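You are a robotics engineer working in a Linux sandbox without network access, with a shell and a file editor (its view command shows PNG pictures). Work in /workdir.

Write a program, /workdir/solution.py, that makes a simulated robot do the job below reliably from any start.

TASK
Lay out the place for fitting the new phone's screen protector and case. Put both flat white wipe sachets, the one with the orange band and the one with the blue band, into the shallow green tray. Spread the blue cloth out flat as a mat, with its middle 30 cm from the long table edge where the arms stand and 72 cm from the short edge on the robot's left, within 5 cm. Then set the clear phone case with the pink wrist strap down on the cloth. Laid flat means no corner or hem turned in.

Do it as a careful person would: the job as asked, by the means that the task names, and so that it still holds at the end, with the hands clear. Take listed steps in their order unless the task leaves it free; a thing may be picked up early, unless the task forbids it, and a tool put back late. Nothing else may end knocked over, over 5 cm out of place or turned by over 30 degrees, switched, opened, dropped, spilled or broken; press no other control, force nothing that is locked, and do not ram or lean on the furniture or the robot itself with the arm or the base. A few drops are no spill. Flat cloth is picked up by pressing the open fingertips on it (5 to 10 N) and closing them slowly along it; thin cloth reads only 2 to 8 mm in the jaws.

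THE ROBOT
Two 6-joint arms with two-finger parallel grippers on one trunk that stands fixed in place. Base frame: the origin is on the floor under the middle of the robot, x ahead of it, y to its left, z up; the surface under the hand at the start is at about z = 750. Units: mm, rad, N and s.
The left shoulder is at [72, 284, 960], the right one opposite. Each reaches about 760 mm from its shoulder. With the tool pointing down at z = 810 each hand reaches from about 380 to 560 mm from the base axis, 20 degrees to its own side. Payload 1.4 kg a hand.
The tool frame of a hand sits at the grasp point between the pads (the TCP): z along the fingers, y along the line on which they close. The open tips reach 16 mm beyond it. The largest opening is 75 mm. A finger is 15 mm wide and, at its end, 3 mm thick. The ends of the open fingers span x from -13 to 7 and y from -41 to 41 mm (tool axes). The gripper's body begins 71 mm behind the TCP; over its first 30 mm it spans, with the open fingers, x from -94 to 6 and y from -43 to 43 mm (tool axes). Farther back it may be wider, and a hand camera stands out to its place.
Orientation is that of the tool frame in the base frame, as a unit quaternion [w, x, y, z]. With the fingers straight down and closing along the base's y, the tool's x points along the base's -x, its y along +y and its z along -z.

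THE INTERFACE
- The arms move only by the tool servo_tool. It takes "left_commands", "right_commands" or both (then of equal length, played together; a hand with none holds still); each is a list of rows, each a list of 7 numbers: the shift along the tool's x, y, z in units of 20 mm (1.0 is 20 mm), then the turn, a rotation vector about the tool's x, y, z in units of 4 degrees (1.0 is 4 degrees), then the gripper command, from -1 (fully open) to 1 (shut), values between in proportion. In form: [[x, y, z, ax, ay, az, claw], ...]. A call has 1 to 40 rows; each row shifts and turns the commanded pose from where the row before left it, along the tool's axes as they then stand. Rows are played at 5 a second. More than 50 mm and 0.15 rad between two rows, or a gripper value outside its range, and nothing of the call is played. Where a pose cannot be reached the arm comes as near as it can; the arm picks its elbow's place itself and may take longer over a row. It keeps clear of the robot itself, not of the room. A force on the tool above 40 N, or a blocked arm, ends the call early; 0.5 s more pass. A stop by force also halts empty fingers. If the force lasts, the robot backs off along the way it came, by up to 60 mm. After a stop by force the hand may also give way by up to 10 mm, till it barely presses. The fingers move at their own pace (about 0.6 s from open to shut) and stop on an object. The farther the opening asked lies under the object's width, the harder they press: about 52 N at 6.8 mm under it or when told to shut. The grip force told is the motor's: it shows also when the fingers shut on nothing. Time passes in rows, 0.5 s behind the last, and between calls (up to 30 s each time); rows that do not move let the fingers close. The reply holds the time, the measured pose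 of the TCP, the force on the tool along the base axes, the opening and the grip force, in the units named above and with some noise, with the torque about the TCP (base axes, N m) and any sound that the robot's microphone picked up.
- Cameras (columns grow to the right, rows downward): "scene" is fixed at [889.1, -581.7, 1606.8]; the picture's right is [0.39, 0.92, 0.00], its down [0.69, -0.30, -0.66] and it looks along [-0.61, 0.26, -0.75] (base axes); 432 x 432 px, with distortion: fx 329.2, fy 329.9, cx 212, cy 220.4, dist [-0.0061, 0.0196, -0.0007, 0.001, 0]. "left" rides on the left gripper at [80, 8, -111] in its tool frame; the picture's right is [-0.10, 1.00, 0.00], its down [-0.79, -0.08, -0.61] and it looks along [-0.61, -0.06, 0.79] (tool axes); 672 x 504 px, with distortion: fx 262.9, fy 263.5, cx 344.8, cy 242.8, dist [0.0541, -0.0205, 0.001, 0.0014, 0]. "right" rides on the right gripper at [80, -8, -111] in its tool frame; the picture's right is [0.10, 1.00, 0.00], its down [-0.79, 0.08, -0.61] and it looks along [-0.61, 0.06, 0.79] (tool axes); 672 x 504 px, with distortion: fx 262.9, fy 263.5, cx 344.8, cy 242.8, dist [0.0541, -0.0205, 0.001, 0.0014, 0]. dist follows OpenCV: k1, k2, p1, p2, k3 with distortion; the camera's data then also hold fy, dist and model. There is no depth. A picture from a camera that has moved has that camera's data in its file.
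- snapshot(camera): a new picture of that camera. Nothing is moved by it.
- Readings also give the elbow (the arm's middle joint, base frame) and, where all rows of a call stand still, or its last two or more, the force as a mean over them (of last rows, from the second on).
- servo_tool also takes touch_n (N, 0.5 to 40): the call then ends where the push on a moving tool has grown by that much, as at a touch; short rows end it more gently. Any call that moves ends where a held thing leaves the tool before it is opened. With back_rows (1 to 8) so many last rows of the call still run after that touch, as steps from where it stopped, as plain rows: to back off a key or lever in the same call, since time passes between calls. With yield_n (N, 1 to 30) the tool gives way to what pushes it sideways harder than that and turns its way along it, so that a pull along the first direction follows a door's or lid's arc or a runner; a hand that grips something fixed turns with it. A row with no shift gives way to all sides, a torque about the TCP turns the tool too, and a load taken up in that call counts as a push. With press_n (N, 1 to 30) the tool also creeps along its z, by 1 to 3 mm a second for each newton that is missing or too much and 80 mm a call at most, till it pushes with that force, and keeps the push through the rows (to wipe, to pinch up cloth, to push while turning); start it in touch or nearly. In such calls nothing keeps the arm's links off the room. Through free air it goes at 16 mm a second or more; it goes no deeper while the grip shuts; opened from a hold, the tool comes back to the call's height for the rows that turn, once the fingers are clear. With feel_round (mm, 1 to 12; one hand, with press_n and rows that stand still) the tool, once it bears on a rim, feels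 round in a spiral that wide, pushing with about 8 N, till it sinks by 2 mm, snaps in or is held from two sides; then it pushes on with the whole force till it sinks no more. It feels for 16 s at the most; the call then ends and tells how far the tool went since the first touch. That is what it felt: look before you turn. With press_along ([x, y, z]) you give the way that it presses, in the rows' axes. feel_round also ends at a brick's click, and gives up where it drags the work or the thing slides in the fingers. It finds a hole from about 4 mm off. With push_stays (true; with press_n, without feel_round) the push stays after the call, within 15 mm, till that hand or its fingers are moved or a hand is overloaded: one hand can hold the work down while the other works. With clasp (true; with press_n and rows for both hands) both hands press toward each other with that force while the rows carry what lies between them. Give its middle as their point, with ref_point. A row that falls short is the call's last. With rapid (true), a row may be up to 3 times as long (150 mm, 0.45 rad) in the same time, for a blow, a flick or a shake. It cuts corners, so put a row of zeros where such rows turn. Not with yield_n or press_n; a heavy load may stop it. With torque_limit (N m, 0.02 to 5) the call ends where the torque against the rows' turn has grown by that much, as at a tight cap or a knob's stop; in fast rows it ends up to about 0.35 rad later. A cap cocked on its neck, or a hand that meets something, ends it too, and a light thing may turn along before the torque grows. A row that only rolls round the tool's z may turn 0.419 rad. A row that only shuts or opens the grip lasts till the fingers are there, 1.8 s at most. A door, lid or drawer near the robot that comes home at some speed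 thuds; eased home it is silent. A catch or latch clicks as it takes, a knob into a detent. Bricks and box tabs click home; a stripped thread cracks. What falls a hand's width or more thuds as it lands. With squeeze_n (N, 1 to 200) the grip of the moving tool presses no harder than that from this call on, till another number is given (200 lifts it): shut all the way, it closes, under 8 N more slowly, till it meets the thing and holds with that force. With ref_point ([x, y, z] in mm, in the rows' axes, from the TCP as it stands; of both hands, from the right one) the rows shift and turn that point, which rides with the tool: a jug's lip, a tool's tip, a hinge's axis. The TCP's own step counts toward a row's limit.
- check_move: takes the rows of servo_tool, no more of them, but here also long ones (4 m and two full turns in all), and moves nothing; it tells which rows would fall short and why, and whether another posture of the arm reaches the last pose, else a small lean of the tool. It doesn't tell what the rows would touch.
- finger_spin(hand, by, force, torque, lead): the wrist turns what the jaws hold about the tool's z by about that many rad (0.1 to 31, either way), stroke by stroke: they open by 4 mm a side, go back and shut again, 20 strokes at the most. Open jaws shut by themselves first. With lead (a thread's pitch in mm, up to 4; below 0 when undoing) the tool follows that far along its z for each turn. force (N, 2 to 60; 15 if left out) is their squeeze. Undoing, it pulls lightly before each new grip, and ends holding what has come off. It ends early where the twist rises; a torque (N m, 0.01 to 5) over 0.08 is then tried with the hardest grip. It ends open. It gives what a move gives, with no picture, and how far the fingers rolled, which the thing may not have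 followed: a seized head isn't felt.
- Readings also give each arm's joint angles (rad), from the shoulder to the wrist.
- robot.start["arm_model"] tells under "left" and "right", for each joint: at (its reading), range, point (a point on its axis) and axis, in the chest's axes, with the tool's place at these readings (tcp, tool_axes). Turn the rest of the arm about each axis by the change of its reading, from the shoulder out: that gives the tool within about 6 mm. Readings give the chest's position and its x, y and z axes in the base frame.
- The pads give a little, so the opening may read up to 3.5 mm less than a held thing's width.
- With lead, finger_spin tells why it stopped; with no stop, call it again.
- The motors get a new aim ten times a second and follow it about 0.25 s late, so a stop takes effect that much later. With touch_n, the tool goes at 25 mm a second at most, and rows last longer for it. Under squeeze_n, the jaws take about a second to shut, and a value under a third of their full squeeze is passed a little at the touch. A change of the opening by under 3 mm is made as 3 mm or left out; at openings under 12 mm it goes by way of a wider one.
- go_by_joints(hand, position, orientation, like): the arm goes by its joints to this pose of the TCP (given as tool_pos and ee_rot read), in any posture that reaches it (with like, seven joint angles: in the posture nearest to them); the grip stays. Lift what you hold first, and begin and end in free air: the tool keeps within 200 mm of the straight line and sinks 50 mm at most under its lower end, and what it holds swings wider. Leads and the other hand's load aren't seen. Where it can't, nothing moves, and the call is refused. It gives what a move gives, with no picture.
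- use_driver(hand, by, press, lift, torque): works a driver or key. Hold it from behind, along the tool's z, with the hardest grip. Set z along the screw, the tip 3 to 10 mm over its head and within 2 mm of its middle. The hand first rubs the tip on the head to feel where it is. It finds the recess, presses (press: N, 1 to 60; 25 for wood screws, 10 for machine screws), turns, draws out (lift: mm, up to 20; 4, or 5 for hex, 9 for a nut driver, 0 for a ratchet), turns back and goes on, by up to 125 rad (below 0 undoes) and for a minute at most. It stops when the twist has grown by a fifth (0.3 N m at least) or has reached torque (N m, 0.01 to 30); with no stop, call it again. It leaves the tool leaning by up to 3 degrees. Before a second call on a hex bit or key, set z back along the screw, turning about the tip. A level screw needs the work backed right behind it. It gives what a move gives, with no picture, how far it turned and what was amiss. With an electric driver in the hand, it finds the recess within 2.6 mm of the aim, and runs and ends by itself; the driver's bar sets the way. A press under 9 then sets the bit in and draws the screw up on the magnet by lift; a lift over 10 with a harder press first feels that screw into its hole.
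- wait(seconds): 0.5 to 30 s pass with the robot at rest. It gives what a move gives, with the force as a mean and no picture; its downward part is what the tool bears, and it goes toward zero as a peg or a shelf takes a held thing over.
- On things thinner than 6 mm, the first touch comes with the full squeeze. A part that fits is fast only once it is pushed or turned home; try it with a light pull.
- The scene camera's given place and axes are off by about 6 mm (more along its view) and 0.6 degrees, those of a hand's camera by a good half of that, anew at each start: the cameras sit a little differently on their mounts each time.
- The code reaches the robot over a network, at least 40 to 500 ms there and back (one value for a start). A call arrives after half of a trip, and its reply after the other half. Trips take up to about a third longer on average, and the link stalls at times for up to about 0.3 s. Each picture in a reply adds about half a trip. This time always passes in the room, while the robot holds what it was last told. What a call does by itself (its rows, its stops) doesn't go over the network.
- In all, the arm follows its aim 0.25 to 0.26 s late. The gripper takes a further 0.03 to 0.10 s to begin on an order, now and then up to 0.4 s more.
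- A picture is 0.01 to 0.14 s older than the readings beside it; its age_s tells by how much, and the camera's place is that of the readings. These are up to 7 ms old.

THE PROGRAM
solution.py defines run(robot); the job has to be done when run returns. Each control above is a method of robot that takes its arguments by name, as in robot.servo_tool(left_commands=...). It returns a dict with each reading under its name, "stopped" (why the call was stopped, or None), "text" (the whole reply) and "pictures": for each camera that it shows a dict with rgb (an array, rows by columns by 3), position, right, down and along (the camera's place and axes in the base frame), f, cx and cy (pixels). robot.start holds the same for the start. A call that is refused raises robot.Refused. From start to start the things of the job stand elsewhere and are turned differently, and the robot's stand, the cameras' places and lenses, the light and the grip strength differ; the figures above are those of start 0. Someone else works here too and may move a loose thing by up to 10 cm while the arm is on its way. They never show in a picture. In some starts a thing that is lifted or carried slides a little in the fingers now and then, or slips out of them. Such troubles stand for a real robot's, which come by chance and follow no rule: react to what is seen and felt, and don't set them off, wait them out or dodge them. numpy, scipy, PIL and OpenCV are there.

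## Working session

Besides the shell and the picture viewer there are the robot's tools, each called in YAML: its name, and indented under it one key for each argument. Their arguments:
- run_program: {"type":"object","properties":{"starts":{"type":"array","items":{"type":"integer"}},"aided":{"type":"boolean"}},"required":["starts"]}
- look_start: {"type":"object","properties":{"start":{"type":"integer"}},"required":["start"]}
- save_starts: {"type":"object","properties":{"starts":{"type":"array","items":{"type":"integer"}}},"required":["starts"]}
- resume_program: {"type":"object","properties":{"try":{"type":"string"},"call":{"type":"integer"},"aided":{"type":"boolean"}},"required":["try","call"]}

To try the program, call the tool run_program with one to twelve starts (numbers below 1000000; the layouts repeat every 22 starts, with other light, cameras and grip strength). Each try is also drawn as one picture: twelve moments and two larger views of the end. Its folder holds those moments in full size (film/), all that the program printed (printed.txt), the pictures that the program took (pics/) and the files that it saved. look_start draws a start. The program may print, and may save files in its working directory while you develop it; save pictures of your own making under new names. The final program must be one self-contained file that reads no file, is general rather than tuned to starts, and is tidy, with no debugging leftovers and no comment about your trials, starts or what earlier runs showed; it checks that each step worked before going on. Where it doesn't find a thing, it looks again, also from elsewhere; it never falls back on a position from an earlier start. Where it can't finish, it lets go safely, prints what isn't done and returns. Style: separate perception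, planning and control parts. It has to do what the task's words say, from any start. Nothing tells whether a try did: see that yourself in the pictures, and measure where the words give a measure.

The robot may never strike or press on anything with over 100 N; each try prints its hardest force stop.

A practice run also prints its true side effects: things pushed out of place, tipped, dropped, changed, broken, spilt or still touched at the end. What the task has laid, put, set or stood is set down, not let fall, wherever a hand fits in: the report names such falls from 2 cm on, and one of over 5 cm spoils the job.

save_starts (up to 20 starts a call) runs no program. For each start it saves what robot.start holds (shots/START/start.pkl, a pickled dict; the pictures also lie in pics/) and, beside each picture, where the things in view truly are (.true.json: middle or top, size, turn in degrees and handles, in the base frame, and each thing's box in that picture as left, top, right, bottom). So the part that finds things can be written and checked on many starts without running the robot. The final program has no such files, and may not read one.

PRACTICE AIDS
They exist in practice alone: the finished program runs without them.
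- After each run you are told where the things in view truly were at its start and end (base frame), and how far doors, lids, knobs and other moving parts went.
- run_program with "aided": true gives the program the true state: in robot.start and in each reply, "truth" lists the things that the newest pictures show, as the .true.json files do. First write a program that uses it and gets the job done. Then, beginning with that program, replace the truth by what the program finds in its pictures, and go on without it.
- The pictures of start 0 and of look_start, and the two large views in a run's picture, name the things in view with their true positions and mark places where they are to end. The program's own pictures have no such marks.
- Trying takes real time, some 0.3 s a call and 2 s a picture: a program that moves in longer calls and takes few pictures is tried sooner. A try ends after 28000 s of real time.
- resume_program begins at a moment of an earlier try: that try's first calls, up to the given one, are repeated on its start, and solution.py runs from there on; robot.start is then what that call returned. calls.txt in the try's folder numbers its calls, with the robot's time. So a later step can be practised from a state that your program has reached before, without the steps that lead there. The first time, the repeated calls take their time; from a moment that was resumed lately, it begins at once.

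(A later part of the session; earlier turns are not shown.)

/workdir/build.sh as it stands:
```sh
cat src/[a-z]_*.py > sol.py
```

```bash
cd /workdir && sh build.sh && wc -l src/* sol.py && cat src/a_head* src/b_see*
```

```text
    90 src/a_head.py
   277 src/b_see.py
   161 src/c_fit.py
   251 src/d_plan.py
   181 src/e_control.py
   346 src/f_job.py
  1306 sol.py
  2612 total
"""Lay out the place for fitting a phone's screen protector and case.

Both wipe sachets go into the tray, the cloth is slid flat to its place on the
table, and the clear case is set down on the cloth.

The file has four parts: perception, planning, control and the job itself.
Units are mm and rad in the robot's base frame. A flat thing's pose is (x, y, yaw).
A tool pose is (x, y, z) of the fingertips, the yaw, the fingers' lean forwards and their lean to the left.
"""
import contextlib
import copy
import functools
import itertools
from collections import namedtuple
from dataclasses import dataclass
from typing import Callable

import cv2
import numpy as np
from scipy.ndimage import map_coordinates
from scipy.optimize import least_squares
from scipy.spatial.transform import Rotation

TABLE_Z = 750.0
MAT_FROM_LONG_EDGE = 300.0
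MAT_FROM_LEFT_EDGE = 720.0

# Half sizes along a thing's own x and y. A sachet's band and the case's strap lie at +y.
SACHET_HALF = np.array([27.5, 25.0])
TRAY_HALF = np.array([48.5, 92.5])
CLOTH_HALF = np.array([76.5, 76.5])
CASE_HALF = np.array([39.5, 83.5])

# The plate that carries the arms overhangs the table: its low and high corner.
PLATE = np.array([[-80.0, -425.0, 795.0], [168.0, 425.0, 862.0]])
TIP = np.array([-3.0, 0.0, 16.0])       # midway between the fingertips, in the tool frame
DOWN = np.diag([-1.0, 1.0, -1.0])       # the tool frame with the fingers straight down
OPEN = 75.0
DEG = np.pi / 180


def turn(vector):
    """Rotation matrix of a rotation vector."""
    return cv2.Rodrigues(np.asarray(vector, float))[0]


def turn_vector(matrix):
    return Rotation.from_matrix(matrix).as_rotvec()


def tool_rotation(tool):
    return Rotation.from_euler("ZXY", [tool[3], tool[5], -tool[4]]).as_matrix() @ DOWN


def at_height(tool, height):
    return np.array([tool[0], tool[1], TABLE_Z + height, *tool[3:]])


def heading(angle):
    return np.array([np.cos(angle), np.sin(angle)])


def bearing(vector):
    return np.arctan2(vector[1], vector[0])


def wrap(angle, period=2 * np.pi):
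    return (angle + period / 2) % period - period / 2


def distance(a, b):
    return np.linalg.norm(np.asarray(a)[..., :2] - np.asarray(b)[..., :2], axis=-1)


def to_world(pose, points):
    c, s = heading(pose[2])
    return np.asarray(points, float) @ np.array([[c, s], [-s, c]]) + pose[:2]


def to_local(pose, points):
    c, s = heading(pose[2])
    return (np.asarray(points, float) - pose[:2]) @ np.array([[c, -s], [s, c]])


def gap(pose, half, points):
    """Distance of points from a rectangle, negative inside it."""
    beyond = np.abs(to_local(pose, points)) - half
    return np.linalg.norm(np.maximum(beyond, 0), axis=-1) + np.minimum(beyond.max(-1), 0)


# ---------------------------------------------------------------- perception

def crosses_box(eye, points, box):
    """Whether the sight lines from points to the eye pass through a box."""
    rays = eye - points + 1e-6
    a, b = (box[0] - points) / rays, (box[1] - points) / rays
    enter, leave = np.minimum(a, b).max(-1), np.maximum(a, b).min(-1)
    return (enter < leave) & (enter < 1) & (leave > 0)


class Camera:
    """One picture and the camera that took it; hand is (TCP, rotation, opening) if it rides on one."""

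    def __init__(self, picture, hand=None):
        self.rgb = np.asarray(picture["rgb"], np.float32)
        self.position = np.array(picture["position"], float)
        axes = np.array([picture["right"], picture["down"], picture["along"]], float).T
        self.axes = Rotation.from_matrix(axes).as_matrix()
        self.focal = np.array([picture["f"], picture.get("fy", picture["f"])])
        self.centre = np.array([picture["cx"], picture["cy"]])
        self.dist = np.array(picture.get("dist", np.zeros(5)), float)
        self.pivot, self.gripper = self.position, []
        if hand is not None:
            self.pivot, rotation, opening = hand
            self.eye = (self.position - self.pivot) @ rotation
            self.tool_axes = rotation.T @ self.axes
            self.gripper = [np.array(box) for box in (
                [[-94, -50, -200], [14, 50, -68]],
                *([[-12, s * (opening / 2 - 2), -71], [5, s * (opening / 2 + 6), 17]] for s in (-1, 1)),
                *([[-12, s * opening / 2, -71], [12, s * (opening / 2 + 20), -12]] for s in (-1, 1)))]

    def moved(self, rotation, pivot, shift):
        camera = copy.copy(self)
        camera.axes = rotation @ self.axes
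        camera.position = pivot + rotation @ (self.position - pivot) + shift
        return camera

    def corrected(self, error):
        """The camera of a hand whose reading is off by (tilt about x, tilt about y, height)."""
        return self.moved(turn([error[0], error[1], 0]), self.pivot, [0, 0, error[2]])

    def project(self, points):
        q = (points - self.position) @ self.axes
        depth = np.maximum(q[..., 2], 1.0)
        x, y = q[..., 0] / depth, q[..., 1] / depth
        r2 = x * x + y * y
        k1, k2, p1, p2, k3 = self.dist
        radial = 1 + r2 * (k1 + r2 * (k2 + r2 * k3))
        pixels = np.stack([x * radial + 2 * p1 * x * y + p2 * (r2 + 2 * x * x),
                           y * radial + p1 * (r2 + 2 * y * y) + 2 * p2 * x * y], -1)
        return np.where((r2 < 3.2)[..., None], pixels * self.focal + self.centre, -1e4)

    def sees(self, points, past_plate=False):
        """Which points lie in the picture, hidden neither by the gripper nor by the robot's plate."""
        pixels = self.project(points)
        seen = ((pixels > 2) & (pixels < np.array(self.rgb.shape[1::-1]) - 3)).all(-1)
        if self.gripper:
            in_tool = (points - self.position) @ self.axes @ self.tool_axes.T + self.eye
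            for box in self.gripper:
                seen &= ~crosses_box(self.eye, in_tool, box)
        return seen if past_plate else seen & ~crosses_box(self.position, points, PLATE)


class TopView:
    """A picture redrawn as a map of the table: rows run along x, columns along y."""

    def __init__(self, camera, centre, half, cell, height=0.0, yaw=0.0, past_plate=False):
        self.cell, self.frame = cell, np.array([centre[0], centre[1], yaw])
        self.half = np.broadcast_to(half, 2)
        steps = [np.arange(-h, h, cell) for h in self.half]
        self.xy = to_world(self.frame, np.stack(np.meshgrid(*steps, indexing="ij"), -1))
        points = np.dstack([self.xy, np.full(self.xy.shape[:2], TABLE_Z + height)])
        pixels = camera.project(points).astype(np.float32)
        self.seen = camera.sees(points, past_plate)
        smooth = cv2.GaussianBlur(camera.rgb, (0, 0), 0.6)
        self.rgb = cv2.remap(smooth, pixels[..., 0], pixels[..., 1], cv2.INTER_LINEAR)
        self.rgb[~self.seen] = 40

    def mean_over(self, values, region, reach, yaw):
        """For each cell, the mean of values over a region that is centred there and turned by yaw."""
        n = int(reach / self.cell) + 1
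        steps = (np.arange(-2 * n - 1, 2 * n + 1) + 0.5) * self.cell / 2
        local = to_local(np.array([0, 0, yaw]), np.stack(np.meshgrid(steps, steps, indexing="ij"), -1))
        kernel = region(local[..., 0], local[..., 1]).astype(np.float32)
        kernel = cv2.resize(kernel, (2 * n + 1, 2 * n + 1), interpolation=cv2.INTER_AREA)
        return cv2.filter2D(values, -1, kernel / kernel.sum(), borderType=cv2.BORDER_CONSTANT)

    def best_poses(self, score_at, yaws, count=3, apart=50.0):
        """The highest peaks of a score over places and yaws, as (score, pose)."""
        best = np.full(self.seen.shape, -np.inf)
        best_yaw = np.zeros(self.seen.shape)
        for yaw in yaws:
            score = score_at(yaw)
            best_yaw[score > best] = yaw
            best = np.maximum(best, score)
        found = []
        for _ in range(count):
            cell = np.unravel_index(best.argmax(), best.shape)
            found.append((best[cell], np.array([*self.xy[cell], best_yaw[cell]])))
            best[distance(self.xy, self.xy[cell]) < apart] = -np.inf
        return found


def logs(rgb):
    return np.moveaxis(np.log(np.maximum(rgb, 0) + 20), -1, 0)


def brightness(rgb):
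    return np.log(rgb.max(-1) + 20)


def blueness(rgb):
    r, g, b = logs(rgb)
    return np.minimum(b - r, 3 * (b - g))


def orangeness(rgb):
    r, g, b = logs(rgb)
    return np.minimum(r - b, 3 * (r - g))


def greenness(rgb):
    r, g, b = logs(rgb)
    return np.minimum(g - r, 2 * (g - b) + 0.4 * (g - r) + 0.1)


def pinkness(rgb):
    r, g, b = logs(rgb)
    return np.minimum(r + b - 2 * g, 2 * (r - g) + 0.05)


def band(half, inner, outer):
    """Region between two rectangles, given by how far they lie outside one of the half sizes."""
    def region(x, y):
        beyond = np.maximum(np.abs(x) - half[0], np.abs(y) - half[1])
        return (beyond > inner) & (beyond < outer)
    return region


def scan_sachet(view, colour):
    """A white field that stands out from the table, with a coloured band along one side."""
    light, tint = brightness(view.rgb), np.clip(colour(view.rgb), -0.1, 0.8)
    gaudy = np.ptp(logs(view.rgb), axis=0)
    around = band(SACHET_HALF, 5, 13)

    def field(x, y):
        return (np.abs(x) < 25) & (y > -23) & (y < 7)

    def stripe(x, y):
        return (np.abs(x) < 25) & (y > 12) & (y < 24)

    def beside(x, y):
        return around(x, y) & (y > 10)

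    def score(yaw):
        def mean(values, region):
            return view.mean_over(values, region, 58, yaw)
        white = mean(light, field)
        tinted = mean(tint, stripe) - np.maximum(mean(tint, beside), 0) - np.maximum(1.5 * mean(gaudy, field) - 0.12, 0)
        stands_out = np.clip(white - mean(light, around), 0, 1) * np.clip(white - 4.3, 0, 0.6) / 0.6
        return np.sqrt(np.clip(tinted, 0, None) * stands_out)
    return view.best_poses(score, np.arange(0, 360, 15) * DEG)


def scan_tray(view):
    """A green frame."""
    green = np.clip((greenness(view.rgb) - 0.08) / 0.3, 0, 1)

    def score(yaw):
        return (view.mean_over(green, band(TRAY_HALF, -9, 0), 125, yaw)
                - view.mean_over(green, band(TRAY_HALF, 5, 14), 125, yaw))
    return view.best_poses(score, np.arange(0, 180, 5) * DEG)


def scan_cloth(view):
    """A blue square that is bluer than what lies around it; hidden parts count for little."""
    blue = np.clip(blueness(view.rgb), 0.1, 0.45) * view.seen
    seen = view.seen.astype(np.float32)

    def score(yaw):
        def level(region):
            share = view.mean_over(seen, region, 130, yaw)
            return (view.mean_over(blue, region, 130, yaw) + 0.005) / (share + 0.05), share
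        (whole, share), (hem, _) = level(band(CLOTH_HALF, -99, 0)), level(band(CLOTH_HALF, -14, -2))
        outside = level(band(CLOTH_HALF, 3, 15))[0]
        return ((whole + hem) / 2 - outside) / 0.35 * np.clip(share, 0, 1) ** 0.25
    return view.best_poses(score, np.arange(0, 90, 5) * DEG)


def scan_case(view):
    """A thin pink outline, with the pink strap at one end."""
    pink = np.clip(pinkness(view.rgb), 0, 0.15) / 0.15
    strap = pink * np.clip(brightness(view.rgb) - 4.2, 0, 0.5) * 2

    def collar(x, y):
        return (np.hypot(x, y - CASE_HALF[1]) < 55) & (y > CASE_HALF[1] + 8)

    def score(yaw):
        def mean(values, region):
            return view.mean_over(values, region, 142, yaw)
        rim = mean(pink, band(CASE_HALF, -3.5, 3.5))
        flanks = np.maximum(mean(pink, band(CASE_HALF, -16, -8)), mean(pink, band(CASE_HALF, 8, 16)))
        return (rim - flanks) * (0.7 + np.minimum(3 * mean(strap, collar), 0.3))
    return view.best_poses(score, np.arange(0, 360, 5) * DEG)


def sheets(camera, centre):
    """The places round a centre where white paper or blue cloth covers the table."""
    view = TopView(camera, centre, 140, 4.0, 3.0)
    return view.xy[(view.rgb.min(-1) > 110) | (blueness(view.rgb) > 0.4)]


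def edge_votes(view, table_yellow):
    """Per cell, how much it looks like the table's long edge and like its left edge.

    The view's rows run away from the robot. The floor is yellower than the table and mostly lighter.
    """
    width = int(round(9 / view.cell))
    r, g, b = np.moveaxis(cv2.blur(view.rgb, (2 * width + 1, 2 * width + 1)), -1, 0)
    plain = (np.abs(g - r) < 0.2 * g + 5) & (b - g < 0.2 * g + 5)
    usable = cv2.erode(plain.astype(np.uint8), np.ones((2 * width + 1,) * 2))
    usable &= cv2.erode(view.seen.astype(np.uint8), np.ones((4 * width + 1,) * 2), borderValue=0)
    floor = np.clip((g - b - table_yellow - 2) / 6, 0, 1) * np.clip((150 - g) / 30, 0, 1)
    votes = []
    for axis, outwards in ((0, -width), (1, width)):
        def step(values):
            return np.roll(values, -outwards, axis) - np.roll(values, outwards, axis)
        vote = np.clip(step(g - b) / 9, -0.5, 0.7) + np.clip(step(np.log(g + 20)) / 1.5, -0.1, 0.3)
        votes.append((vote - 0.5 * np.roll(floor, 3 * outwards, axis)) * usable)
    return votes


def corner_scores(cameras, centre, yaw, cell):
    """For each cell of a map turned by yaw, how well the table's two edges would fit if it were their corner."""
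    votes = []
    for camera in cameras:
        view = TopView(camera, centre, (600, 700), cell, yaw=yaw, past_plate=True)
        if camera.gripper:      # at a flatter angle the table shines, and the foot of the wall comes into view
            view.seen &= distance(view.xy, camera.position) < 1.3 * (camera.position[2] - TABLE_Z)
        r, g, b = view.rgb[view.seen & (distance(view.xy, centre) < 190)].T
        grey = np.abs(g - r) < 0.2 * g + 5
        votes.append(edge_votes(view, np.percentile(np.append((g - b)[grey], 4), 75)))
    front, left = np.sum(votes, axis=0) * cell
    lengths = np.stack([np.cumsum(front, axis=1), np.cumsum(left[::-1], axis=0)[::-1]])
    return view, 500 * np.tanh(lengths / 500).sum(0)


def scan_table(scene, hand_cameras, on_table):
    """The table's near left corner as a pose whose x points across the table.

    All pictures together choose the corner; the scene picture, which shows the longer stretches, refines it.
    """
    def best(cameras, yaws, cell, penalty):
        found = []
        for yaw in yaws:
            view, score = corner_scores(cameras, on_table.mean(0), yaw, cell)
            score = score - penalty(view)
            found.append((score.max(), np.array([*view.xy.reshape(-1, 2)[score.argmax()], yaw])))
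        return max(found, key=lambda pair: pair[0])[1]

    def far_out(view):
        """Walls and other furniture draw lines too, but farther from the things."""
        corner, things = to_local(view.frame, view.xy), to_local(view.frame, on_table)
        margin = np.stack([things[:, 0].min() - corner[..., 0], corner[..., 1] - things[:, 1].max()])
        possible = (margin > 0).all(0) & (corner[..., 0] > to_local(view.frame, [0, 0])[0])
        return np.where(possible, 0.4 * margin.sum(0), np.inf)

    def off_rough(view):
        return (distance(view.xy, rough) / 3) ** 2 + ((view.frame[2] - rough[2]) / (0.7 * DEG)) ** 2
    rough = best([scene, *hand_cameras], np.arange(-70, 71, 2) * DEG, 7.0, far_out)
    return best([scene], rough[2] + np.arange(-3, 3.1, 0.25) * DEG, 3.0, off_rough)


def mat_place(corner):
    return to_world(corner, [MAT_FROM_LONG_EDGE, -MAT_FROM_LEFT_EDGE])
```

```bash
cd /workdir && cat src/c_fit* src/d_plan*
```

```text
def outline(half, low, high, count=16, margin=0.1):
    """Points round a rectangle: x, y, outward normal, and the height of the silhouette
    where that side faces the camera and where it does not."""
    corners = half * np.array([[1, -1], [1, 1], [-1, 1], [-1, -1]])
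    rows = []
    for a, b in zip(corners, np.roll(corners, -1, 0)):
        along = (b - a) / distance(a, b)
        rows += [[*(a + (b - a) * t), along[1], -along[0], low, high] for t in np.linspace(margin, 1 - margin, count)]
    return np.array(rows)


def tray_outline():
    """The tray's long walls are cut down between the corners."""
    points = outline(TRAY_HALF, 0, 11.4, 24, 0.03)
    from_middle = np.abs(points[:, 1])
    points[from_middle < 28, 5] = 3.0
    return points[(from_middle < 28) | (from_middle > 70)]


def root_light(rgb):
    return np.sqrt(rgb.max(-1))


def root_green(rgb):
    return np.sqrt(rgb[..., 1]) - np.sqrt(rgb[..., 0])


def root_pink(rgb):
    return np.sqrt(rgb[..., 0]) - np.sqrt(rgb[..., 1])


@dataclass(eq=False)
class Kind:
    """How one of the job's things is searched for and then measured."""
    name: str
    half: np.ndarray
    scan: Callable              # searches a top view ...
    cell: float                 # ... with cells of this size,
    height: float               # drawn for this height over the table
    least: float                # the score from which a place is worth a closer look
    sure: float                 # the score from which a place counts without a fitted outline
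    outline: np.ndarray = None  # what a stiff thing's fit follows, ...
    contrast: Callable = None   # ... in which picture channel,
    slack: float = None         # how far the real outline may be from it
    trust: float = None         # and how well the fit shows the camera's tilt
    band: Callable = None       # the colour of a sachet's band


WET, DRY = (Kind(f"sachet with the {name} band", SACHET_HALF, functools.partial(scan_sachet, colour=colour),
                 3.0, 2.6, 0.1, np.inf, outline(SACHET_HALF, 0.5, 2.6), root_light, 0.7, 0.2 * DEG, colour)
            for name, colour in (("blue", blueness), ("orange", orangeness)))
TRAY = Kind("tray", TRAY_HALF, scan_tray, 4.0, 8.0, 0.25, 0.4, tray_outline(), root_green, 1.0, 0.3 * DEG)
CLOTH = Kind("cloth", CLOTH_HALF, scan_cloth, 4.0, 1.0, 0.2, 0.4)
CASE = Kind("case", CASE_HALF, scan_case, 3.0, 11.0, 0.12, 0.3,
            outline(CASE_HALF, 12, 12, 18, 0.15), root_pink, 1.5, 1.5 * DEG)
SACHETS = (DRY, WET)
KINDS = (*SACHETS, TRAY, CLOTH, CASE)

# A measured pose, the camera's error that goes with it and its covariance, and
# the shares of the outline that are in view and that were found.
Sighting = namedtuple("Sighting", "pose error covariance in_view found")


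def place_outline(kind, pose, camera):
    """The outline's points and outward normals in the base frame."""
    points = to_world(pose, kind.outline[:, :2])
    normals = to_world(np.array([0, 0, pose[2]]), kind.outline[:, 2:4])
    facing = ((camera.position[:2] - points) * normals).sum(1) > 0
    heights = np.where(facing, kind.outline[:, 4], kind.outline[:, 5])
    return np.c_[points, TABLE_Z + heights], np.c_[normals, np.zeros(len(normals))]


def find_edges(image, camera, points, normals, reach, line):
    """The strongest edge (or thin line) within reach of each outline point, searched across the outline.

    Returns its pixels, the direction across, the pixels per mm there and whether it is clear.
    """
    pixels = camera.project(points)
    along = camera.project(points + np.cross([0, 0, 1], normals)) - pixels
    across = along[:, ::-1] * [-1, 1] / (np.linalg.norm(along, axis=1, keepdims=True) + 1e-9)
    scale = ((camera.project(points + normals) - pixels) * across).sum(1)
    across, scale = across * np.sign(scale)[:, None], np.abs(scale)
    offsets = np.maximum(scale * reach, 1.5)[:, None] * np.linspace(-1, 1, 61)

    def sample(shift):
        at = pixels[:, None] + (offsets + shift)[..., None] * across[:, None]
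        return map_coordinates(image, [at[..., 1], at[..., 0]], order=1, mode="nearest")
    flank = np.maximum(3 * scale, 2)[:, None]
    response = sample(0) - (sample(flank) + sample(-flank)) / 2 if line else sample(-0.75) - sample(0.75)
    peak, strength = response.argmax(1), response.max(1)
    beside_peak = np.abs(offsets - offsets[np.arange(len(peak)), peak][:, None]) < 2
    weights = np.clip(response - 0.7 * strength[:, None], 0, None) * beside_peak + 1e-9
    edges = pixels + across * ((offsets * weights).sum(1) / weights.sum(1))[:, None]
    return edges, across, scale, (strength > 0.2) & (peak > 0) & (peak < 60)


def fit_outline(camera, kind, pose, error, spread, reaches):
    """Fit a thing's outline to the picture, together with the camera's error of tilt and height."""
    image = cv2.GaussianBlur(kind.contrast(camera.rgb), (0, 0), 0.8)
    state = prior = np.r_[pose, error]
    weights = np.r_[0.01, 0.01, 0.5, 0.7 * kind.slack ** 2 / np.array(spread)]
    for reach in np.array(reaches) + kind.slack:
        guess = camera.corrected(state[3:])
        points, normals = place_outline(kind, state[:3], guess)
        edges, across, scale, clear = find_edges(image, guess, points, normals, reach, kind is CASE)
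        in_view = guess.sees(points)
        used = clear & in_view
        if used.sum() < 12:
            return None
        tolerance = np.maximum(kind.slack * scale[used], 0.8)
        outlying = max(0.5, reach / 4 / max(kind.slack, 1))

        def offsets(trial):
            moved = camera.corrected(trial[3:])
            return ((moved.project(place_outline(kind, trial[:3], moved)[0]) - edges) * across).sum(1)[used] / tolerance

        def misfit(trial):
            off = offsets(trial) / outlying
            return np.r_[outlying * np.sign(off) * np.sqrt(np.log1p(off ** 2)), weights * (trial - prior)]
        best = least_squares(misfit, state, x_scale=[1, 1, 0.02, 0.01, 0.01, 1], max_nfev=15)
        state = best.x
    covariance = 0.25 * np.linalg.pinv(best.jac.T @ best.jac)[3:, 3:]
    return Sighting(state[:3], state[3:], covariance, in_view.mean(), (np.abs(offsets(state)) < 1).sum() / len(points))


def has_band(camera, kind, pose):
    """Whether the sachet at this pose bears the band of its kind."""
    view = TopView(camera, to_world(pose, [0, 17.5]), (24, 6), 1.5, kind.height, pose[2])
    return view.seen.mean() > 0.3 and np.percentile(kind.band(view.rgb)[view.seen], 70) > 0.12


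def best_fit(camera, kind, starts, error, spread):
    """The best plausible fit of a thing's outline from any of these poses, or None."""
    best = None
    for pose, reaches in itertools.product(starts, ((10, 6, 3, 2, 1), (26, 18, 12, 7, 4, 2, 1))):
        seen = fit_outline(camera, kind, pose, error, spread, reaches)
        if (seen and seen.found >= max(0.22, 0.72 * seen.in_view, best.found if best else 0)
                and (np.abs(seen.error - error) < 4 * np.array(spread)).all()
                and (kind.band is None or has_band(camera.corrected(seen.error), kind, seen.pose))):
            best = seen
            if best.found > 0.85 * best.in_view:
                break
    return best


def measure(camera, kind, guess, error, spread):
    """The sighting of a thing at or near the pose where it is expected, or None."""
    stiff = kind.outline is not None
    near = best_fit(camera, kind, [guess], error, spread) if stiff else None
    if near and near.found > 0.85 * near.in_view:
        return near
    scanned = kind.scan(TopView(camera.corrected(error), guess, 130 + kind.half[1], kind.cell, kind.height))
    if kind.band is None:
        for _, pose in scanned:
            pose[2] = guess[2] + wrap(pose[2] - guess[2], np.pi / 2 if kind is CLOTH else np.pi)
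    fits = [near, best_fit(camera, kind, [pose for _, pose in scanned], error, spread)] if stiff else []
    score, pose = scanned[0]
    rough = Sighting(pose, error, None, 0, 0) if score > kind.sure else None
    return max(filter(None, fits), key=lambda seen: seen.found, default=rough)


# ------------------------------------------------------------------ planning

HAND_POINTS = np.array([[x, side * y, z] for side in (-1, 0, 1) for x, y, z in (
    (-3, 41, 16), (6, 52, -40), (6, 58, -71), (-45, 50, -71), (-94, 45, -71), (70, 22, -90), (104, 22, -115))])
CLOTH_OPENING, CASE_OPENING = 40.0, 26.0
STRAP_HEIGHT, STRAP_LEAD = 120.0, 85.0     # how high the case travels, and from how far behind it comes down
EYE = np.array([80.0, 0.0, -111.0])     # a hand's camera in the tool frame


class Chain:
    """Kinematics of one arm, from the model that the robot gives at the start."""

    def __init__(self, start, side):
        model, chest = start["arm_model"][side], np.array(start["chest position"], float)
        self.moving = np.ptp(model["range"], axis=1) > 0
        self.rest, self.limits, self.points, self.axes = (
            np.array(model[key], float)[self.moving] for key in ("at", "range", "point", "axis"))
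        self.points += chest
        self.axes /= np.linalg.norm(self.axes, axis=1, keepdims=True)
        self.tcp, self.tool_axes = model["tcp"] + chest, np.array(model["tool_axes"]).T
        self.base = self.points[0, :2]
        self.obstacles = [PLATE, np.array([[*(self.base - 50), PLATE[1, 2]], [*(self.base + 50), 1020]])]

    def forward(self, joints):
        """The TCP, the tool's rotation and the Jacobian."""
        rotation, shift, axes, points = np.eye(3), np.zeros(3), [], []
        for axis, point, angle in zip(self.axes, self.points, joints - self.rest):
            axes.append(rotation @ axis)
            points.append(rotation @ point + shift)
            step = turn(axis * angle)
            shift = shift + rotation @ (point - step @ point)
            rotation = rotation @ step
        tcp = rotation @ self.tcp + shift
        return tcp, rotation @ self.tool_axes, np.r_[np.cross(axes, tcp - points).T, np.array(axes).T]

    def solve(self, tool):
        """The joints that come nearest to a tool pose, and by how many mm they miss it."""
        rotation = tool_rotation(tool)
        tcp = tool[:3] - rotation @ TIP
        _, swing, _, roll, _, _ = self.to_polar(tool)
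        rest_swing = bearing(self.points[3, :2] - self.base)
        rest_roll = wrap(bearing(-self.tool_axes[:, 0]) - rest_swing)
        joints = self.rest.copy()
        joints[0] += np.sign(self.axes[0, 2]) * (swing - rest_swing)
        joints[-1] += np.sign(self.axes[-1, 2]) * (roll - rest_roll)
        for _ in range(30):
            joints = np.clip(joints, *self.limits.T)
            now, now_rotation, jacobian = self.forward(joints)
            miss = np.r_[tcp - now, 200 * turn_vector(rotation @ now_rotation.T)]
            if np.linalg.norm(miss) < 0.5:
                break
            jacobian[3:] *= 200
            step = jacobian.T @ np.linalg.solve(jacobian @ jacobian.T + 50 * np.eye(6), miss)
            joints = joints + step * min(1, 0.4 / np.abs(step).max())
        return joints, np.linalg.norm(miss)

    def to_polar(self, tool):
        swing = bearing(tool[:2] - self.base)
        return np.array([distance(tool, self.base), swing, tool[2], wrap(tool[3] - swing), *tool[4:]])

    def from_polar(self, polar):
        radius, swing, z, roll, forwards, left = polar
        return np.array([*(self.base + radius * heading(swing)), z, swing + roll, forwards, left])

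    def route(self, start, end, step=30.0):
        """Tool poses from start to end that swing round the arm's base, at most step mm apart."""
        a, b = self.to_polar(start), self.to_polar(end)
        fine = np.array([self.from_polar(a + (b - a) * t) for t in np.linspace(0, 1, 11)])
        change = np.diff(fine, axis=0) * 10
        count = max(np.linalg.norm(change[:, :3], axis=1).max() / step,
                    np.linalg.norm(change[:, 3:], axis=1).max() / (step / 270))
        return [self.from_polar(a + (b - a) * t) for t in np.linspace(0, 1, int(count) + 2)[1:]]

    def clearance(self, tool):
        """How far the hand stays from the robot's plate and the arm's foot."""
        points = tool[:3] + (HAND_POINTS - TIP) @ tool_rotation(tool).T
        beyond = np.array([np.maximum(box[0] - points, points - box[1]) for box in self.obstacles])
        return (np.linalg.norm(np.maximum(beyond, 0), axis=-1) + np.minimum(beyond.max(-1), 0)).min()

    def strain(self, tool):
        """The cost of working at a tool pose and a little above it; infinite if that cannot be done."""
        return self._strain(tuple(tool))

    @functools.lru_cache(maxsize=20000)
    def _strain(self, pose):
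        tool = np.array(pose)
        radius, _, _, roll, forwards, left = polar = self.to_polar(tool)
        if abs(roll) > 1.95 or radius > 740 or (clearance := self.clearance(tool)) < 0:
            return np.inf
        joints, miss = self.solve(self.from_polar(polar + [8, 0, 35, 0, 0, 0]))
        spare = np.minimum(joints - self.limits[:, 0], self.limits[:, 1] - joints).min()
        if miss > 1 or spare < 0.06:
            return np.inf
        return ((roll / 1.5) ** 2 + (forwards / 0.35) ** 2 + (left / 0.3) ** 2
                + max(0, 20 - clearance) / 5 + 6 * max(0, 0.5 - spare) ** 2)


def hidden_share(tool, points):
    """How many of these points on the table the plate hides from the camera of a hand at this pose."""
    eye = tool[:3] + tool_rotation(tool) @ (EYE - TIP)
    return crosses_box(eye, np.c_[points, np.full(len(points), TABLE_Z)], PLATE).mean()


def fingertips(tool, opening):
    """Corners of the two fingertips on the table."""
    return to_world(tool[[0, 1, 3]], list(itertools.product((-8, 8), (-opening / 2 - 3, opening / 2 + 3))))


def room(points, things, corner):
    """The least distance of points from the things and from the table's edges."""
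    on_table = to_local(corner, points) * [1, -1]
    return min([on_table.min() - 10] + [gap(pose, kind.half, points).min() for kind, pose in things])


def cheapest(options):
    """Options, given as (cost, option), from the cheapest on, without the impossible ones."""
    return [option for cost, option in sorted(options, key=lambda pair: pair[0]) if np.isfinite(cost)]


def carried(pose, old, new):
    """The pose of a thing that rides on another whose pose changes from old to new."""
    return np.array([*to_world(new, to_local(old, pose[:2])), pose[2] + new[2] - old[2]])


def follow(tool, old, new):
    """A tool pose that keeps its place on a thing whose pose changes from old to new."""
    x, y, yaw = carried(tool[[0, 1, 3]], old, new)
    return np.array([x, y, tool[2], yaw, *tool[4:]])


def grip_width(tool, sachet):
    return 2 * SACHET_HALF[int(abs(wrap(tool[3] - sachet[2], np.pi)) < np.pi / 4)]


def slot_options(chain, tray, others):
    """Where a hand can set a sachet into the tray, beside the other sachets, as (cost, tool pose)."""
    for along, quarter, lean in itertools.product((-38, 38), range(4), np.array([-12, 0, 12, 22, 30]) * DEG):
        tool = np.array([*to_world(tray, [0, along]), TABLE_Z + 4, tray[2] + quarter * np.pi / 2, lean, 0])
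        overlap = sum(max(0, 68 - distance(tool, other)) / 3 for other in others)
        cost = chain.strain(tool) + 2.5 * (quarter % 2) + overlap
        if np.isfinite(cost):
            yield cost, tool


def tipping_cost(pick, place):
    """A sachet tips with the hand, so the hand should lean alike at both ends."""
    change = abs(place[4] - pick[4])
    return (change / (10 * DEG)) ** 2 if change < 26 * DEG else np.inf


def sachet_options(chain, sachet, tray, other_sachets, things, corner):
    """Ways to take a sachet by two opposite edges and set it into the tray, as (cost, [pick, place])."""
    rim, slots = to_world(sachet, WET.outline[:, :2]), list(slot_options(chain, tray, other_sachets))
    for lean, quarter in itertools.product(np.array([-24, -12, 0, 12, 22, 30]) * DEG, range(4)):
        pick = np.array([*sachet[:2], TABLE_Z, sachet[2] + quarter * np.pi / 2, lean, 0])
        cramped = np.clip(10 - room(fingertips(pick, OPEN), things, corner), 0, 30) / 2
        cost = chain.strain(pick) + 0.5 * (quarter % 2) + cramped + 10 * hidden_share(at_height(pick, 25), rim)
        yield from ((cost + more + tipping_cost(pick, place), [pick, place]) for more, place in slots)


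def cloth_options(chain, cloth, goal, things, corner):
    """Ways to slide the cloth to a goal under two fingertips, as (cost, [start, waypoint, end])."""
    spots = sorted(itertools.product((0, -30, 30, -52, 52), repeat=2), key=lambda spot: np.hypot(*spot))
    for yaw, lean in itertools.product(np.arange(-90, 91, 30) * DEG, np.array([0, -15, 15, 28]) * DEG):
        for spot in spots:
            start = np.array([*to_world(cloth, spot), TABLE_Z, yaw, lean, 0])
            end = np.array([*(start[:2] + goal - cloth[:2]), *start[2:]])
            tips = fingertips(start, CLOTH_OPENING)
            if gap(cloth, CLOTH_HALF, tips).max() > 0 or room(tips, things, corner) < 3:
                continue
            cost = np.hypot(*spot) / 12 + chain.strain(start)
            if np.isfinite(cost) and np.isfinite(chain.strain(end)):
                middle = (chain.to_polar(start) + chain.to_polar(end)) / 2
                for bulge in (0, 50, 100):
                    waypoint = chain.from_polar(middle + [bulge, 0, 0, 0, 0, 0])
                    path = chain.route(start, waypoint) + chain.route(waypoint, end)
                    tight = max(0, 20 - min(map(chain.clearance, path))) / 4
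                    yield cost + chain.strain(end) / 2 + bulge / 50 + tight, [start, waypoint, end]
                break


def wall_grip(case, wall, along, way, forwards, inwards=0.0):
    """The tool pose that pinches a long wall of the case.

    Far from the arm, the fingers lean into the case; the lower one then comes down on the table.
    """
    point = to_world(case, [wall * (CASE_HALF[0] - 4 * np.sin(inwards)), along])
    height = CASE_OPENING / 2 * np.sin(inwards)
    return np.array([*point, TABLE_Z + height, case[2] + way * np.pi / 2, forwards, wall * way * inwards])


def wall_spots(case, covered):
    """The best place to pinch on each long wall, as (cost, wall, along).

    Near the strap its weight is borne best; over paper or cloth the outer finger would pinch that up too.
    """
    def cost(wall, along):
        to_sheet = distance(covered, to_world(case, [wall * (CASE_HALF[0] + 8), along])).min(initial=35)
        return (35 - to_sheet) / 2 + (60 - along) / 60
    return [min((cost(wall, along), wall, along) for along in (60, 30, 0, -30, -60)) for wall in (1, -1)]


def beside_plate(case):
    """Whether the case can be lowered on to this pose past the robot's plate."""
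    plate = np.array([*PLATE[:, :2].mean(0), 0])
    swept = list(itertools.product((-1, 1), np.linspace(-1, 1 + STRAP_LEAD / CASE_HALF[1], 20))) * CASE_HALF
    return gap(plate, np.ptp(PLATE[:, :2], axis=0) / 2, to_world(case, swept)).min() > 8


def case_options(chain, case, covered, goals, leans=(0, -15, 15, 28), inward_leans=(0, 10, 18, 24, 30, 35, 40)):
    """Ways to carry the case to one of the goals, given as (cost, pose), as (cost, [pick, up, over, place]).

    A dragging strap would hook things, so the case travels with the strap hanging free.
    It comes down on a slant, which lays the strap out behind it.
    """
    for (awkward, *spot), way, forwards in itertools.product(wall_spots(case, covered), (1, -1), np.array(leans) * DEG):
        hold, picks = (*spot, way, forwards), []
        for inwards in inward_leans:
            pick = wall_grip(case, *hold, inwards * DEG)
            up = chain.from_polar(chain.to_polar(at_height(pick, STRAP_HEIGHT)) - [50, 0, 0, 0, 0, 0])
            if np.isfinite(cost := chain.strain(pick)) and np.isfinite(chain.strain(up)):
                picks.append((cost, [pick, up]))
        for pick, up in cheapest(picks)[:3]:
            for cost, goal in goals:
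                place = wall_grip(goal, *hold)
                over = at_height(wall_grip(np.array([*to_world(goal, [0, STRAP_LEAD]), goal[2]]), *hold), STRAP_HEIGHT)
                if np.isfinite(chain.strain(place)) and np.isfinite(chain.strain(over)):
                    strain = chain.strain(pick) + (chain.strain(place) + chain.strain(over)) / 2
                    yield cost + awkward + strain, [pick, up, over, place]


def places_on_cloth(cloth):
    """Poses for the case, as near to the cloth's middle as the plate allows, as (cost, pose)."""
    offsets = [(0, 0)] + [(off, way * DEG) for off in (12, 24) for way in range(0, 360, 45)]
    for yaw in np.arange(-180, 180, 15) * DEG:
        for off, way in offsets:
            pose = np.array([*(cloth[:2] + off * heading(way)), yaw])
            if beside_plate(pose):
                yield off / 12, pose
                break


def staging_places(chains, clear_spot, goals, things, corner):
    """Poses near a clear spot where the case can wait for an arm that reaches the goals, as (cost, pose)."""
    for x, y, yaw in itertools.product((-60, 0, 60, 120), (-60, 0, 60), np.arange(-180, 180, 30) * DEG):
        pose = np.array([*(clear_spot + [x, y]), yaw])
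        footprint = to_world(pose, list(itertools.product((-43, 0, 43), (-87, -44, 0, 44, 87, 125))))
        if beside_plate(pose) and (free := room(footprint, things, corner)) > 8:
            onward = [cost for chain in chains for cost, _ in case_options(chain, pose, np.empty((0, 2)), goals, (0,), (0,))]
            if onward:
                yield min(onward) + np.hypot(x, y) / 40 + max(0, 40 - free) / 10, pose
```

```bash
cd /workdir && cat src/e_control*; cat dev.py solution.py
```

```text
# ------------------------------------------------------------------- control

class Setback(Exception):
    """A step did not work out; the job looks again and retries it."""


class OutOfReach(Setback):
    """No arm can carry out any of the planned options."""


class Misreading:
    """The tilt and height by which a hand is off its readings, learnt as offsets of the joints."""

    DRIFT = np.array([0.7 * DEG, 0.7 * DEG, 2.5])

    def __init__(self, chain):
        self.chain = chain
        self.offsets = np.zeros(9)
        self.covariance = np.diag(np.r_[np.array([0.5, 0.7, 0.7, 2.5, 2.5, 2.5]) * DEG, 0, 0, 3] ** 2)

    def _effect(self, joints):
        return np.c_[self.chain.forward(joints)[2][[3, 4, 2]], np.eye(3)]

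    def at(self, joints):
        return self._effect(joints) @ self.offsets

    def spread(self, joints):
        effect = self._effect(joints)
        return np.sqrt(np.diag(effect @ self.covariance @ effect.T) + 4 * self.DRIFT ** 2)

    def learn(self, joints, error, covariance):
        self.covariance[6:, 6:] += np.diag(self.DRIFT ** 2)
        effect = self._effect(joints)
        gain = self.covariance @ effect.T @ np.linalg.inv(effect @ self.covariance @ effect.T + covariance)
        self.offsets += gain @ (error - effect @ self.offsets)
        self.covariance -= gain @ effect @ self.covariance


class Arm:
    """Moves one hand to tool poses. Each move starts from the readings, as the soft joints trail their aim."""

    def __init__(self, robot, side):
        self.robot, self.side = robot, side
        self.chain = Chain(robot.start, side)
        self.misreading = Misreading(self.chain)
        self.taken_at = None    # the tool pose at which the hand took what it holds
        self._read(robot.start)
        self.opening = min(self.width, OPEN)

    def _read(self, reply):
        w, x, y, z = reply[f"{self.side}_ee_rot"]
        self.tcp = np.array(reply[f"{self.side}_tool_pos"], float)
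        self.rotation = Rotation.from_quat([x, y, z, w]).as_matrix()
        self.joints = np.array(reply[f"{self.side}_joint angles"], float)[self.chain.moving]
        self.width = reply[f"{self.side}_width"]
        self.stopped = reply["stopped"]
        if "left the tool" in (self.stopped or ""):
            self.taken_at = None

    @property
    def tool(self):
        """The best estimate of the hand's true pose."""
        error = self.misreading.at(self.joints)
        rotation = turn([error[0], error[1], 0]) @ self.rotation
        yaw, left, backwards = Rotation.from_matrix(rotation @ DOWN).as_euler("ZXY")
        return np.array([*(self.tcp + [0, 0, error[2]] + rotation @ TIP), yaw, -backwards, left])

    @property
    def height(self):
        return self.tool[2] - TABLE_Z

    def _rows(self, tools, opening):
        rows, tcp, rotation = [], self.tcp, self.rotation
        for tool in tools:
            error, aim = self.misreading.at(self.chain.solve(tool)[0]), tool_rotation(tool)
            next_tcp = tool[:3] - aim @ TIP - [0, 0, error[2]]
            next_rotation = turn([error[0], error[1], 0]).T @ aim
            rows.append([*(rotation.T @ (next_tcp - tcp) / 20),
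                         *(turn_vector(rotation.T @ next_rotation) / (4 * DEG)), 1 - 2 * opening / OPEN])
            tcp, rotation = next_tcp, next_rotation
        return np.array(rows).tolist()

    def _play(self, rows, **options):
        for first in range(0, len(rows), 40):
            self._read(self.robot.servo_tool(**{f"{self.side}_commands": rows[first:first + 40]}, **options))
            if self.stopped:
                break

    def can_visit(self, tools, opening):
        """Whether the robot itself finds the routes through these tool poses in reach."""
        path = [self.tool]
        for tool in tools:
            path += self.chain.route(path[-1], tool, 120.0)
        reply = self.robot.check_move(**{f"{self.side}_commands": self._rows(path[1:41], opening)})
        return "fall short" not in reply["text"]

    def move(self, tool, step=30.0, within=8.0):
        """Go to a tool pose through free air, and correct what the joints fall short by."""
        for _ in range(4):
            self._play(self._rows(self.chain.route(self.tool, tool, step), self.opening))
            if self.stopped:
                raise Setback(f"the {self.side} hand was stopped: {self.stopped}")
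            miss = max(np.linalg.norm(self.tool[:3] - tool[:3]), 150 * np.abs(wrap(self.tool[3:] - tool[3:])).max())
            if miss < within:
                return
        if miss > within + 10:
            raise Setback(f"the {self.side} hand fell short of its aim")

    def touch_down(self, tool, force):
        """Go the last way down to a tool pose, and on until the hand bears on something."""
        self._play(self._rows(self.chain.route(self.tool, tool, 7.0), self.opening))
        self.press(force)

    def rise(self, height, step=20.0):
        """Go straight up to at least this height over the table."""
        for _ in range(4):
            missing = height - self.height
            if missing < 4:
                return
            self.shift([0, 0, missing], step)

    def shift(self, vector, step, **options):
        """Move the aim along a straight line."""
        count = int(np.linalg.norm(vector) / step) + 1
        row = [*(self.rotation.T @ vector / count / 20), 0, 0, 0, 1 - 2 * self.opening / OPEN]
        self._play(np.array([row] * count).tolist(), **options)

    def travel(self, tool, opening, within=8.0):
        """Take the empty hand to a tool pose, over everything on the table."""
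        if distance(self.tool, tool) > 40 or abs(wrap(self.tool[3] - tool[3])) > 0.3:
            self.rise(45)
        self.opening = opening
        self.move(tool, within=within)

    def downwards(self):
        return (self.rotation.T @ [0, 0, -1]).tolist()

    def press(self, force):
        """Creep down until the fingertips push with this force."""
        for _ in range(3):
            before = self.height
            self._play([[0, 0, 0, 0, 0, 0, 1 - 2 * self.opening / OPEN]] * 4, press_n=force, press_along=self.downwards())
            if before - self.height < 5:
                return

    def slide(self, tools, force):
        """Draw the fingertips over the table through these tool poses, pressing down all the way."""
        for tool in tools:
            for _ in range(3):
                now = self.tool
                if distance(now, tool) < 5:
                    break
                path = self.chain.route(now, np.array([*tool[:2], now[2], *tool[3:]]), 9.0)
                self._play(self._rows(path, self.opening), press_n=force, press_along=self.downwards())
                if self.stopped:
                    raise Setback(f"the {self.side} hand was stopped: {self.stopped}")
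                if tool is not tools[-1]:
                    break

    def set_fingers(self, openings, **options):
        self.opening = openings[-1]
        self._play([[0, 0, 0, 0, 0, 0, float(1 - 2 * opening / OPEN)] for opening in openings], **options)

    def camera(self):
        """A picture from the hand, once the soft joints have come to rest."""
        self._read(self.robot.wait(seconds=0.5))
        picture = self.robot.snapshot(camera=self.side)["pictures"][self.side]
        return Camera(picture, (self.tcp, self.rotation, self.width))

    def corrected(self, camera):
        return camera.corrected(self.misreading.at(self.joints))

    def sight(self, camera, kind, guess):
        """The pose of a thing in a picture of this hand, or None. A good fit also tells how the hand truly stands."""
        seen = measure(camera, kind, guess, self.misreading.at(self.joints), self.misreading.spread(self.joints))
        if seen and seen.found > 0.45:
            doubt = np.diag(np.array([1, 1, 100]) * kind.trust) ** 2
            self.misreading.learn(self.joints, seen.error, seen.covariance + doubt)
        return seen and seen.pose


"""logging wrapper for practice runs"""
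import sys,pickle,traceback,numpy as np,sol
from sol import *
np.set_printoptions(precision=1,suppress=True,linewidth=200)
def ft(t): return '(%d %d h%.0f y%.0f p%.1f s%.1f)'%(t[0],t[1],t[2]-750,wrap(t[3])/DEG,t[4]/DEG,t[5]/DEG)
def fp(p): return '(%.0f %.0f %.0f)'%(p[0],p[1],wrap(p[2])/DEG)
TRUTH={}; LOG=[]; N=[0]
class Spy:
    def __init__(s,r): s.r=r; s.start=r.start; s.Refused=r.Refused; s.note(r.start)
    def note(s,r):
        J=r.get('truth') or []
        for t in (J['things'] if isinstance(J,dict) else J): TRUTH[t['name']]=t
    def __getattr__(s,n):
        def f(**k):
            r=getattr(s.r,n)(**k); N[0]+=1; s.note(r); s.last=r
            if n=='check_move' and 'fall short' in r['text']: print('  check:',r['text'][:150].replace('\n',' '))
            return r
        return f
def wrapm(cls,name,after):
    f=getattr(cls,name)
    def g(self,*a,**k):
        r=f(self,*a,**k); after(self,r,*a,**k); return r
    setattr(cls,name,g)
def played(a,_,rows,**k):
    r=a.robot.last
    print('%3d %s %2dr %s w%.1f F%s %s %s'%(N[0],a.side[0],len(rows),ft(a.tool),a.width,np.array(r[a.side+'_ft_force']).round().astype(int),' '.join('%s=%s'%(x,y) for x,y in k.items() if x!='press_along'),a.stopped or ''),*[l for l in r['text'].split('\n') if 'sound' in l or 'heard' in l])
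def sighted(_,s,cam,kind,guess,err,spread):
    LOG.append(('sight',N[0],kind.name,cam,guess,err,s,spread))
    print('%3d  see %s'%(N[0],kind.name[-11:]),'NONE' if s is None else '%s e%s %.2f/%.2f'%(fp(s.pose),s.error*[57.3,57.3,1],s.found,s.in_view),'guess',fp(guess))
def install(robot):
    sys.stdout=open('out.txt','w',buffering=1)
    wrapm(Arm,'_play',played); ms=sol.measure; sol.measure=lambda *a:(lambda s:(sighted(None,s,*a),s)[1])(ms(*a))
    wrapm(Job,'choose',lambda j,r,*a,**k:print('    chose',r[0].side,*map(ft,r[1])))
    wrapm(Job,'find',lambda j,r,kind,*a,**k:print('    find',kind.name,fp(r)))
    wrapm(Job,'survey',lambda j,r:print('    survey',{k.name[-11:]:fp(p) for k,p in j.poses.items()},'corner',fp(j.corner),'mat',mat_place(j.corner),'shift',j.scene_shift))
    st=sol.scan_table
    def scan(*a): r=st(*a); LOG.append(('table',a,r)); return r
    sol.scan_table=scan
    init=Setback.__init__
    Setback.__init__=lambda s,*a:(print('!!! SETBACK',N[0],*a),init(s,*a))[1]
    return Spy(robot)
def save():
    for e in LOG:
        for c in ([e[3]] if e[0]=='sight' else [e[1][0],*e[1][1]]): c.rgb=c.rgb.astype(np.uint8)
    pickle.dump(LOG,open('log.pkl','wb'))
import sys; sys.path.insert(0,'/workdir')
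from dev import *
def run(robot):
    robot=install(robot)
    try: sol.run(robot)
    except Exception: traceback.print_exc(file=sys.stdout)
    save()
```

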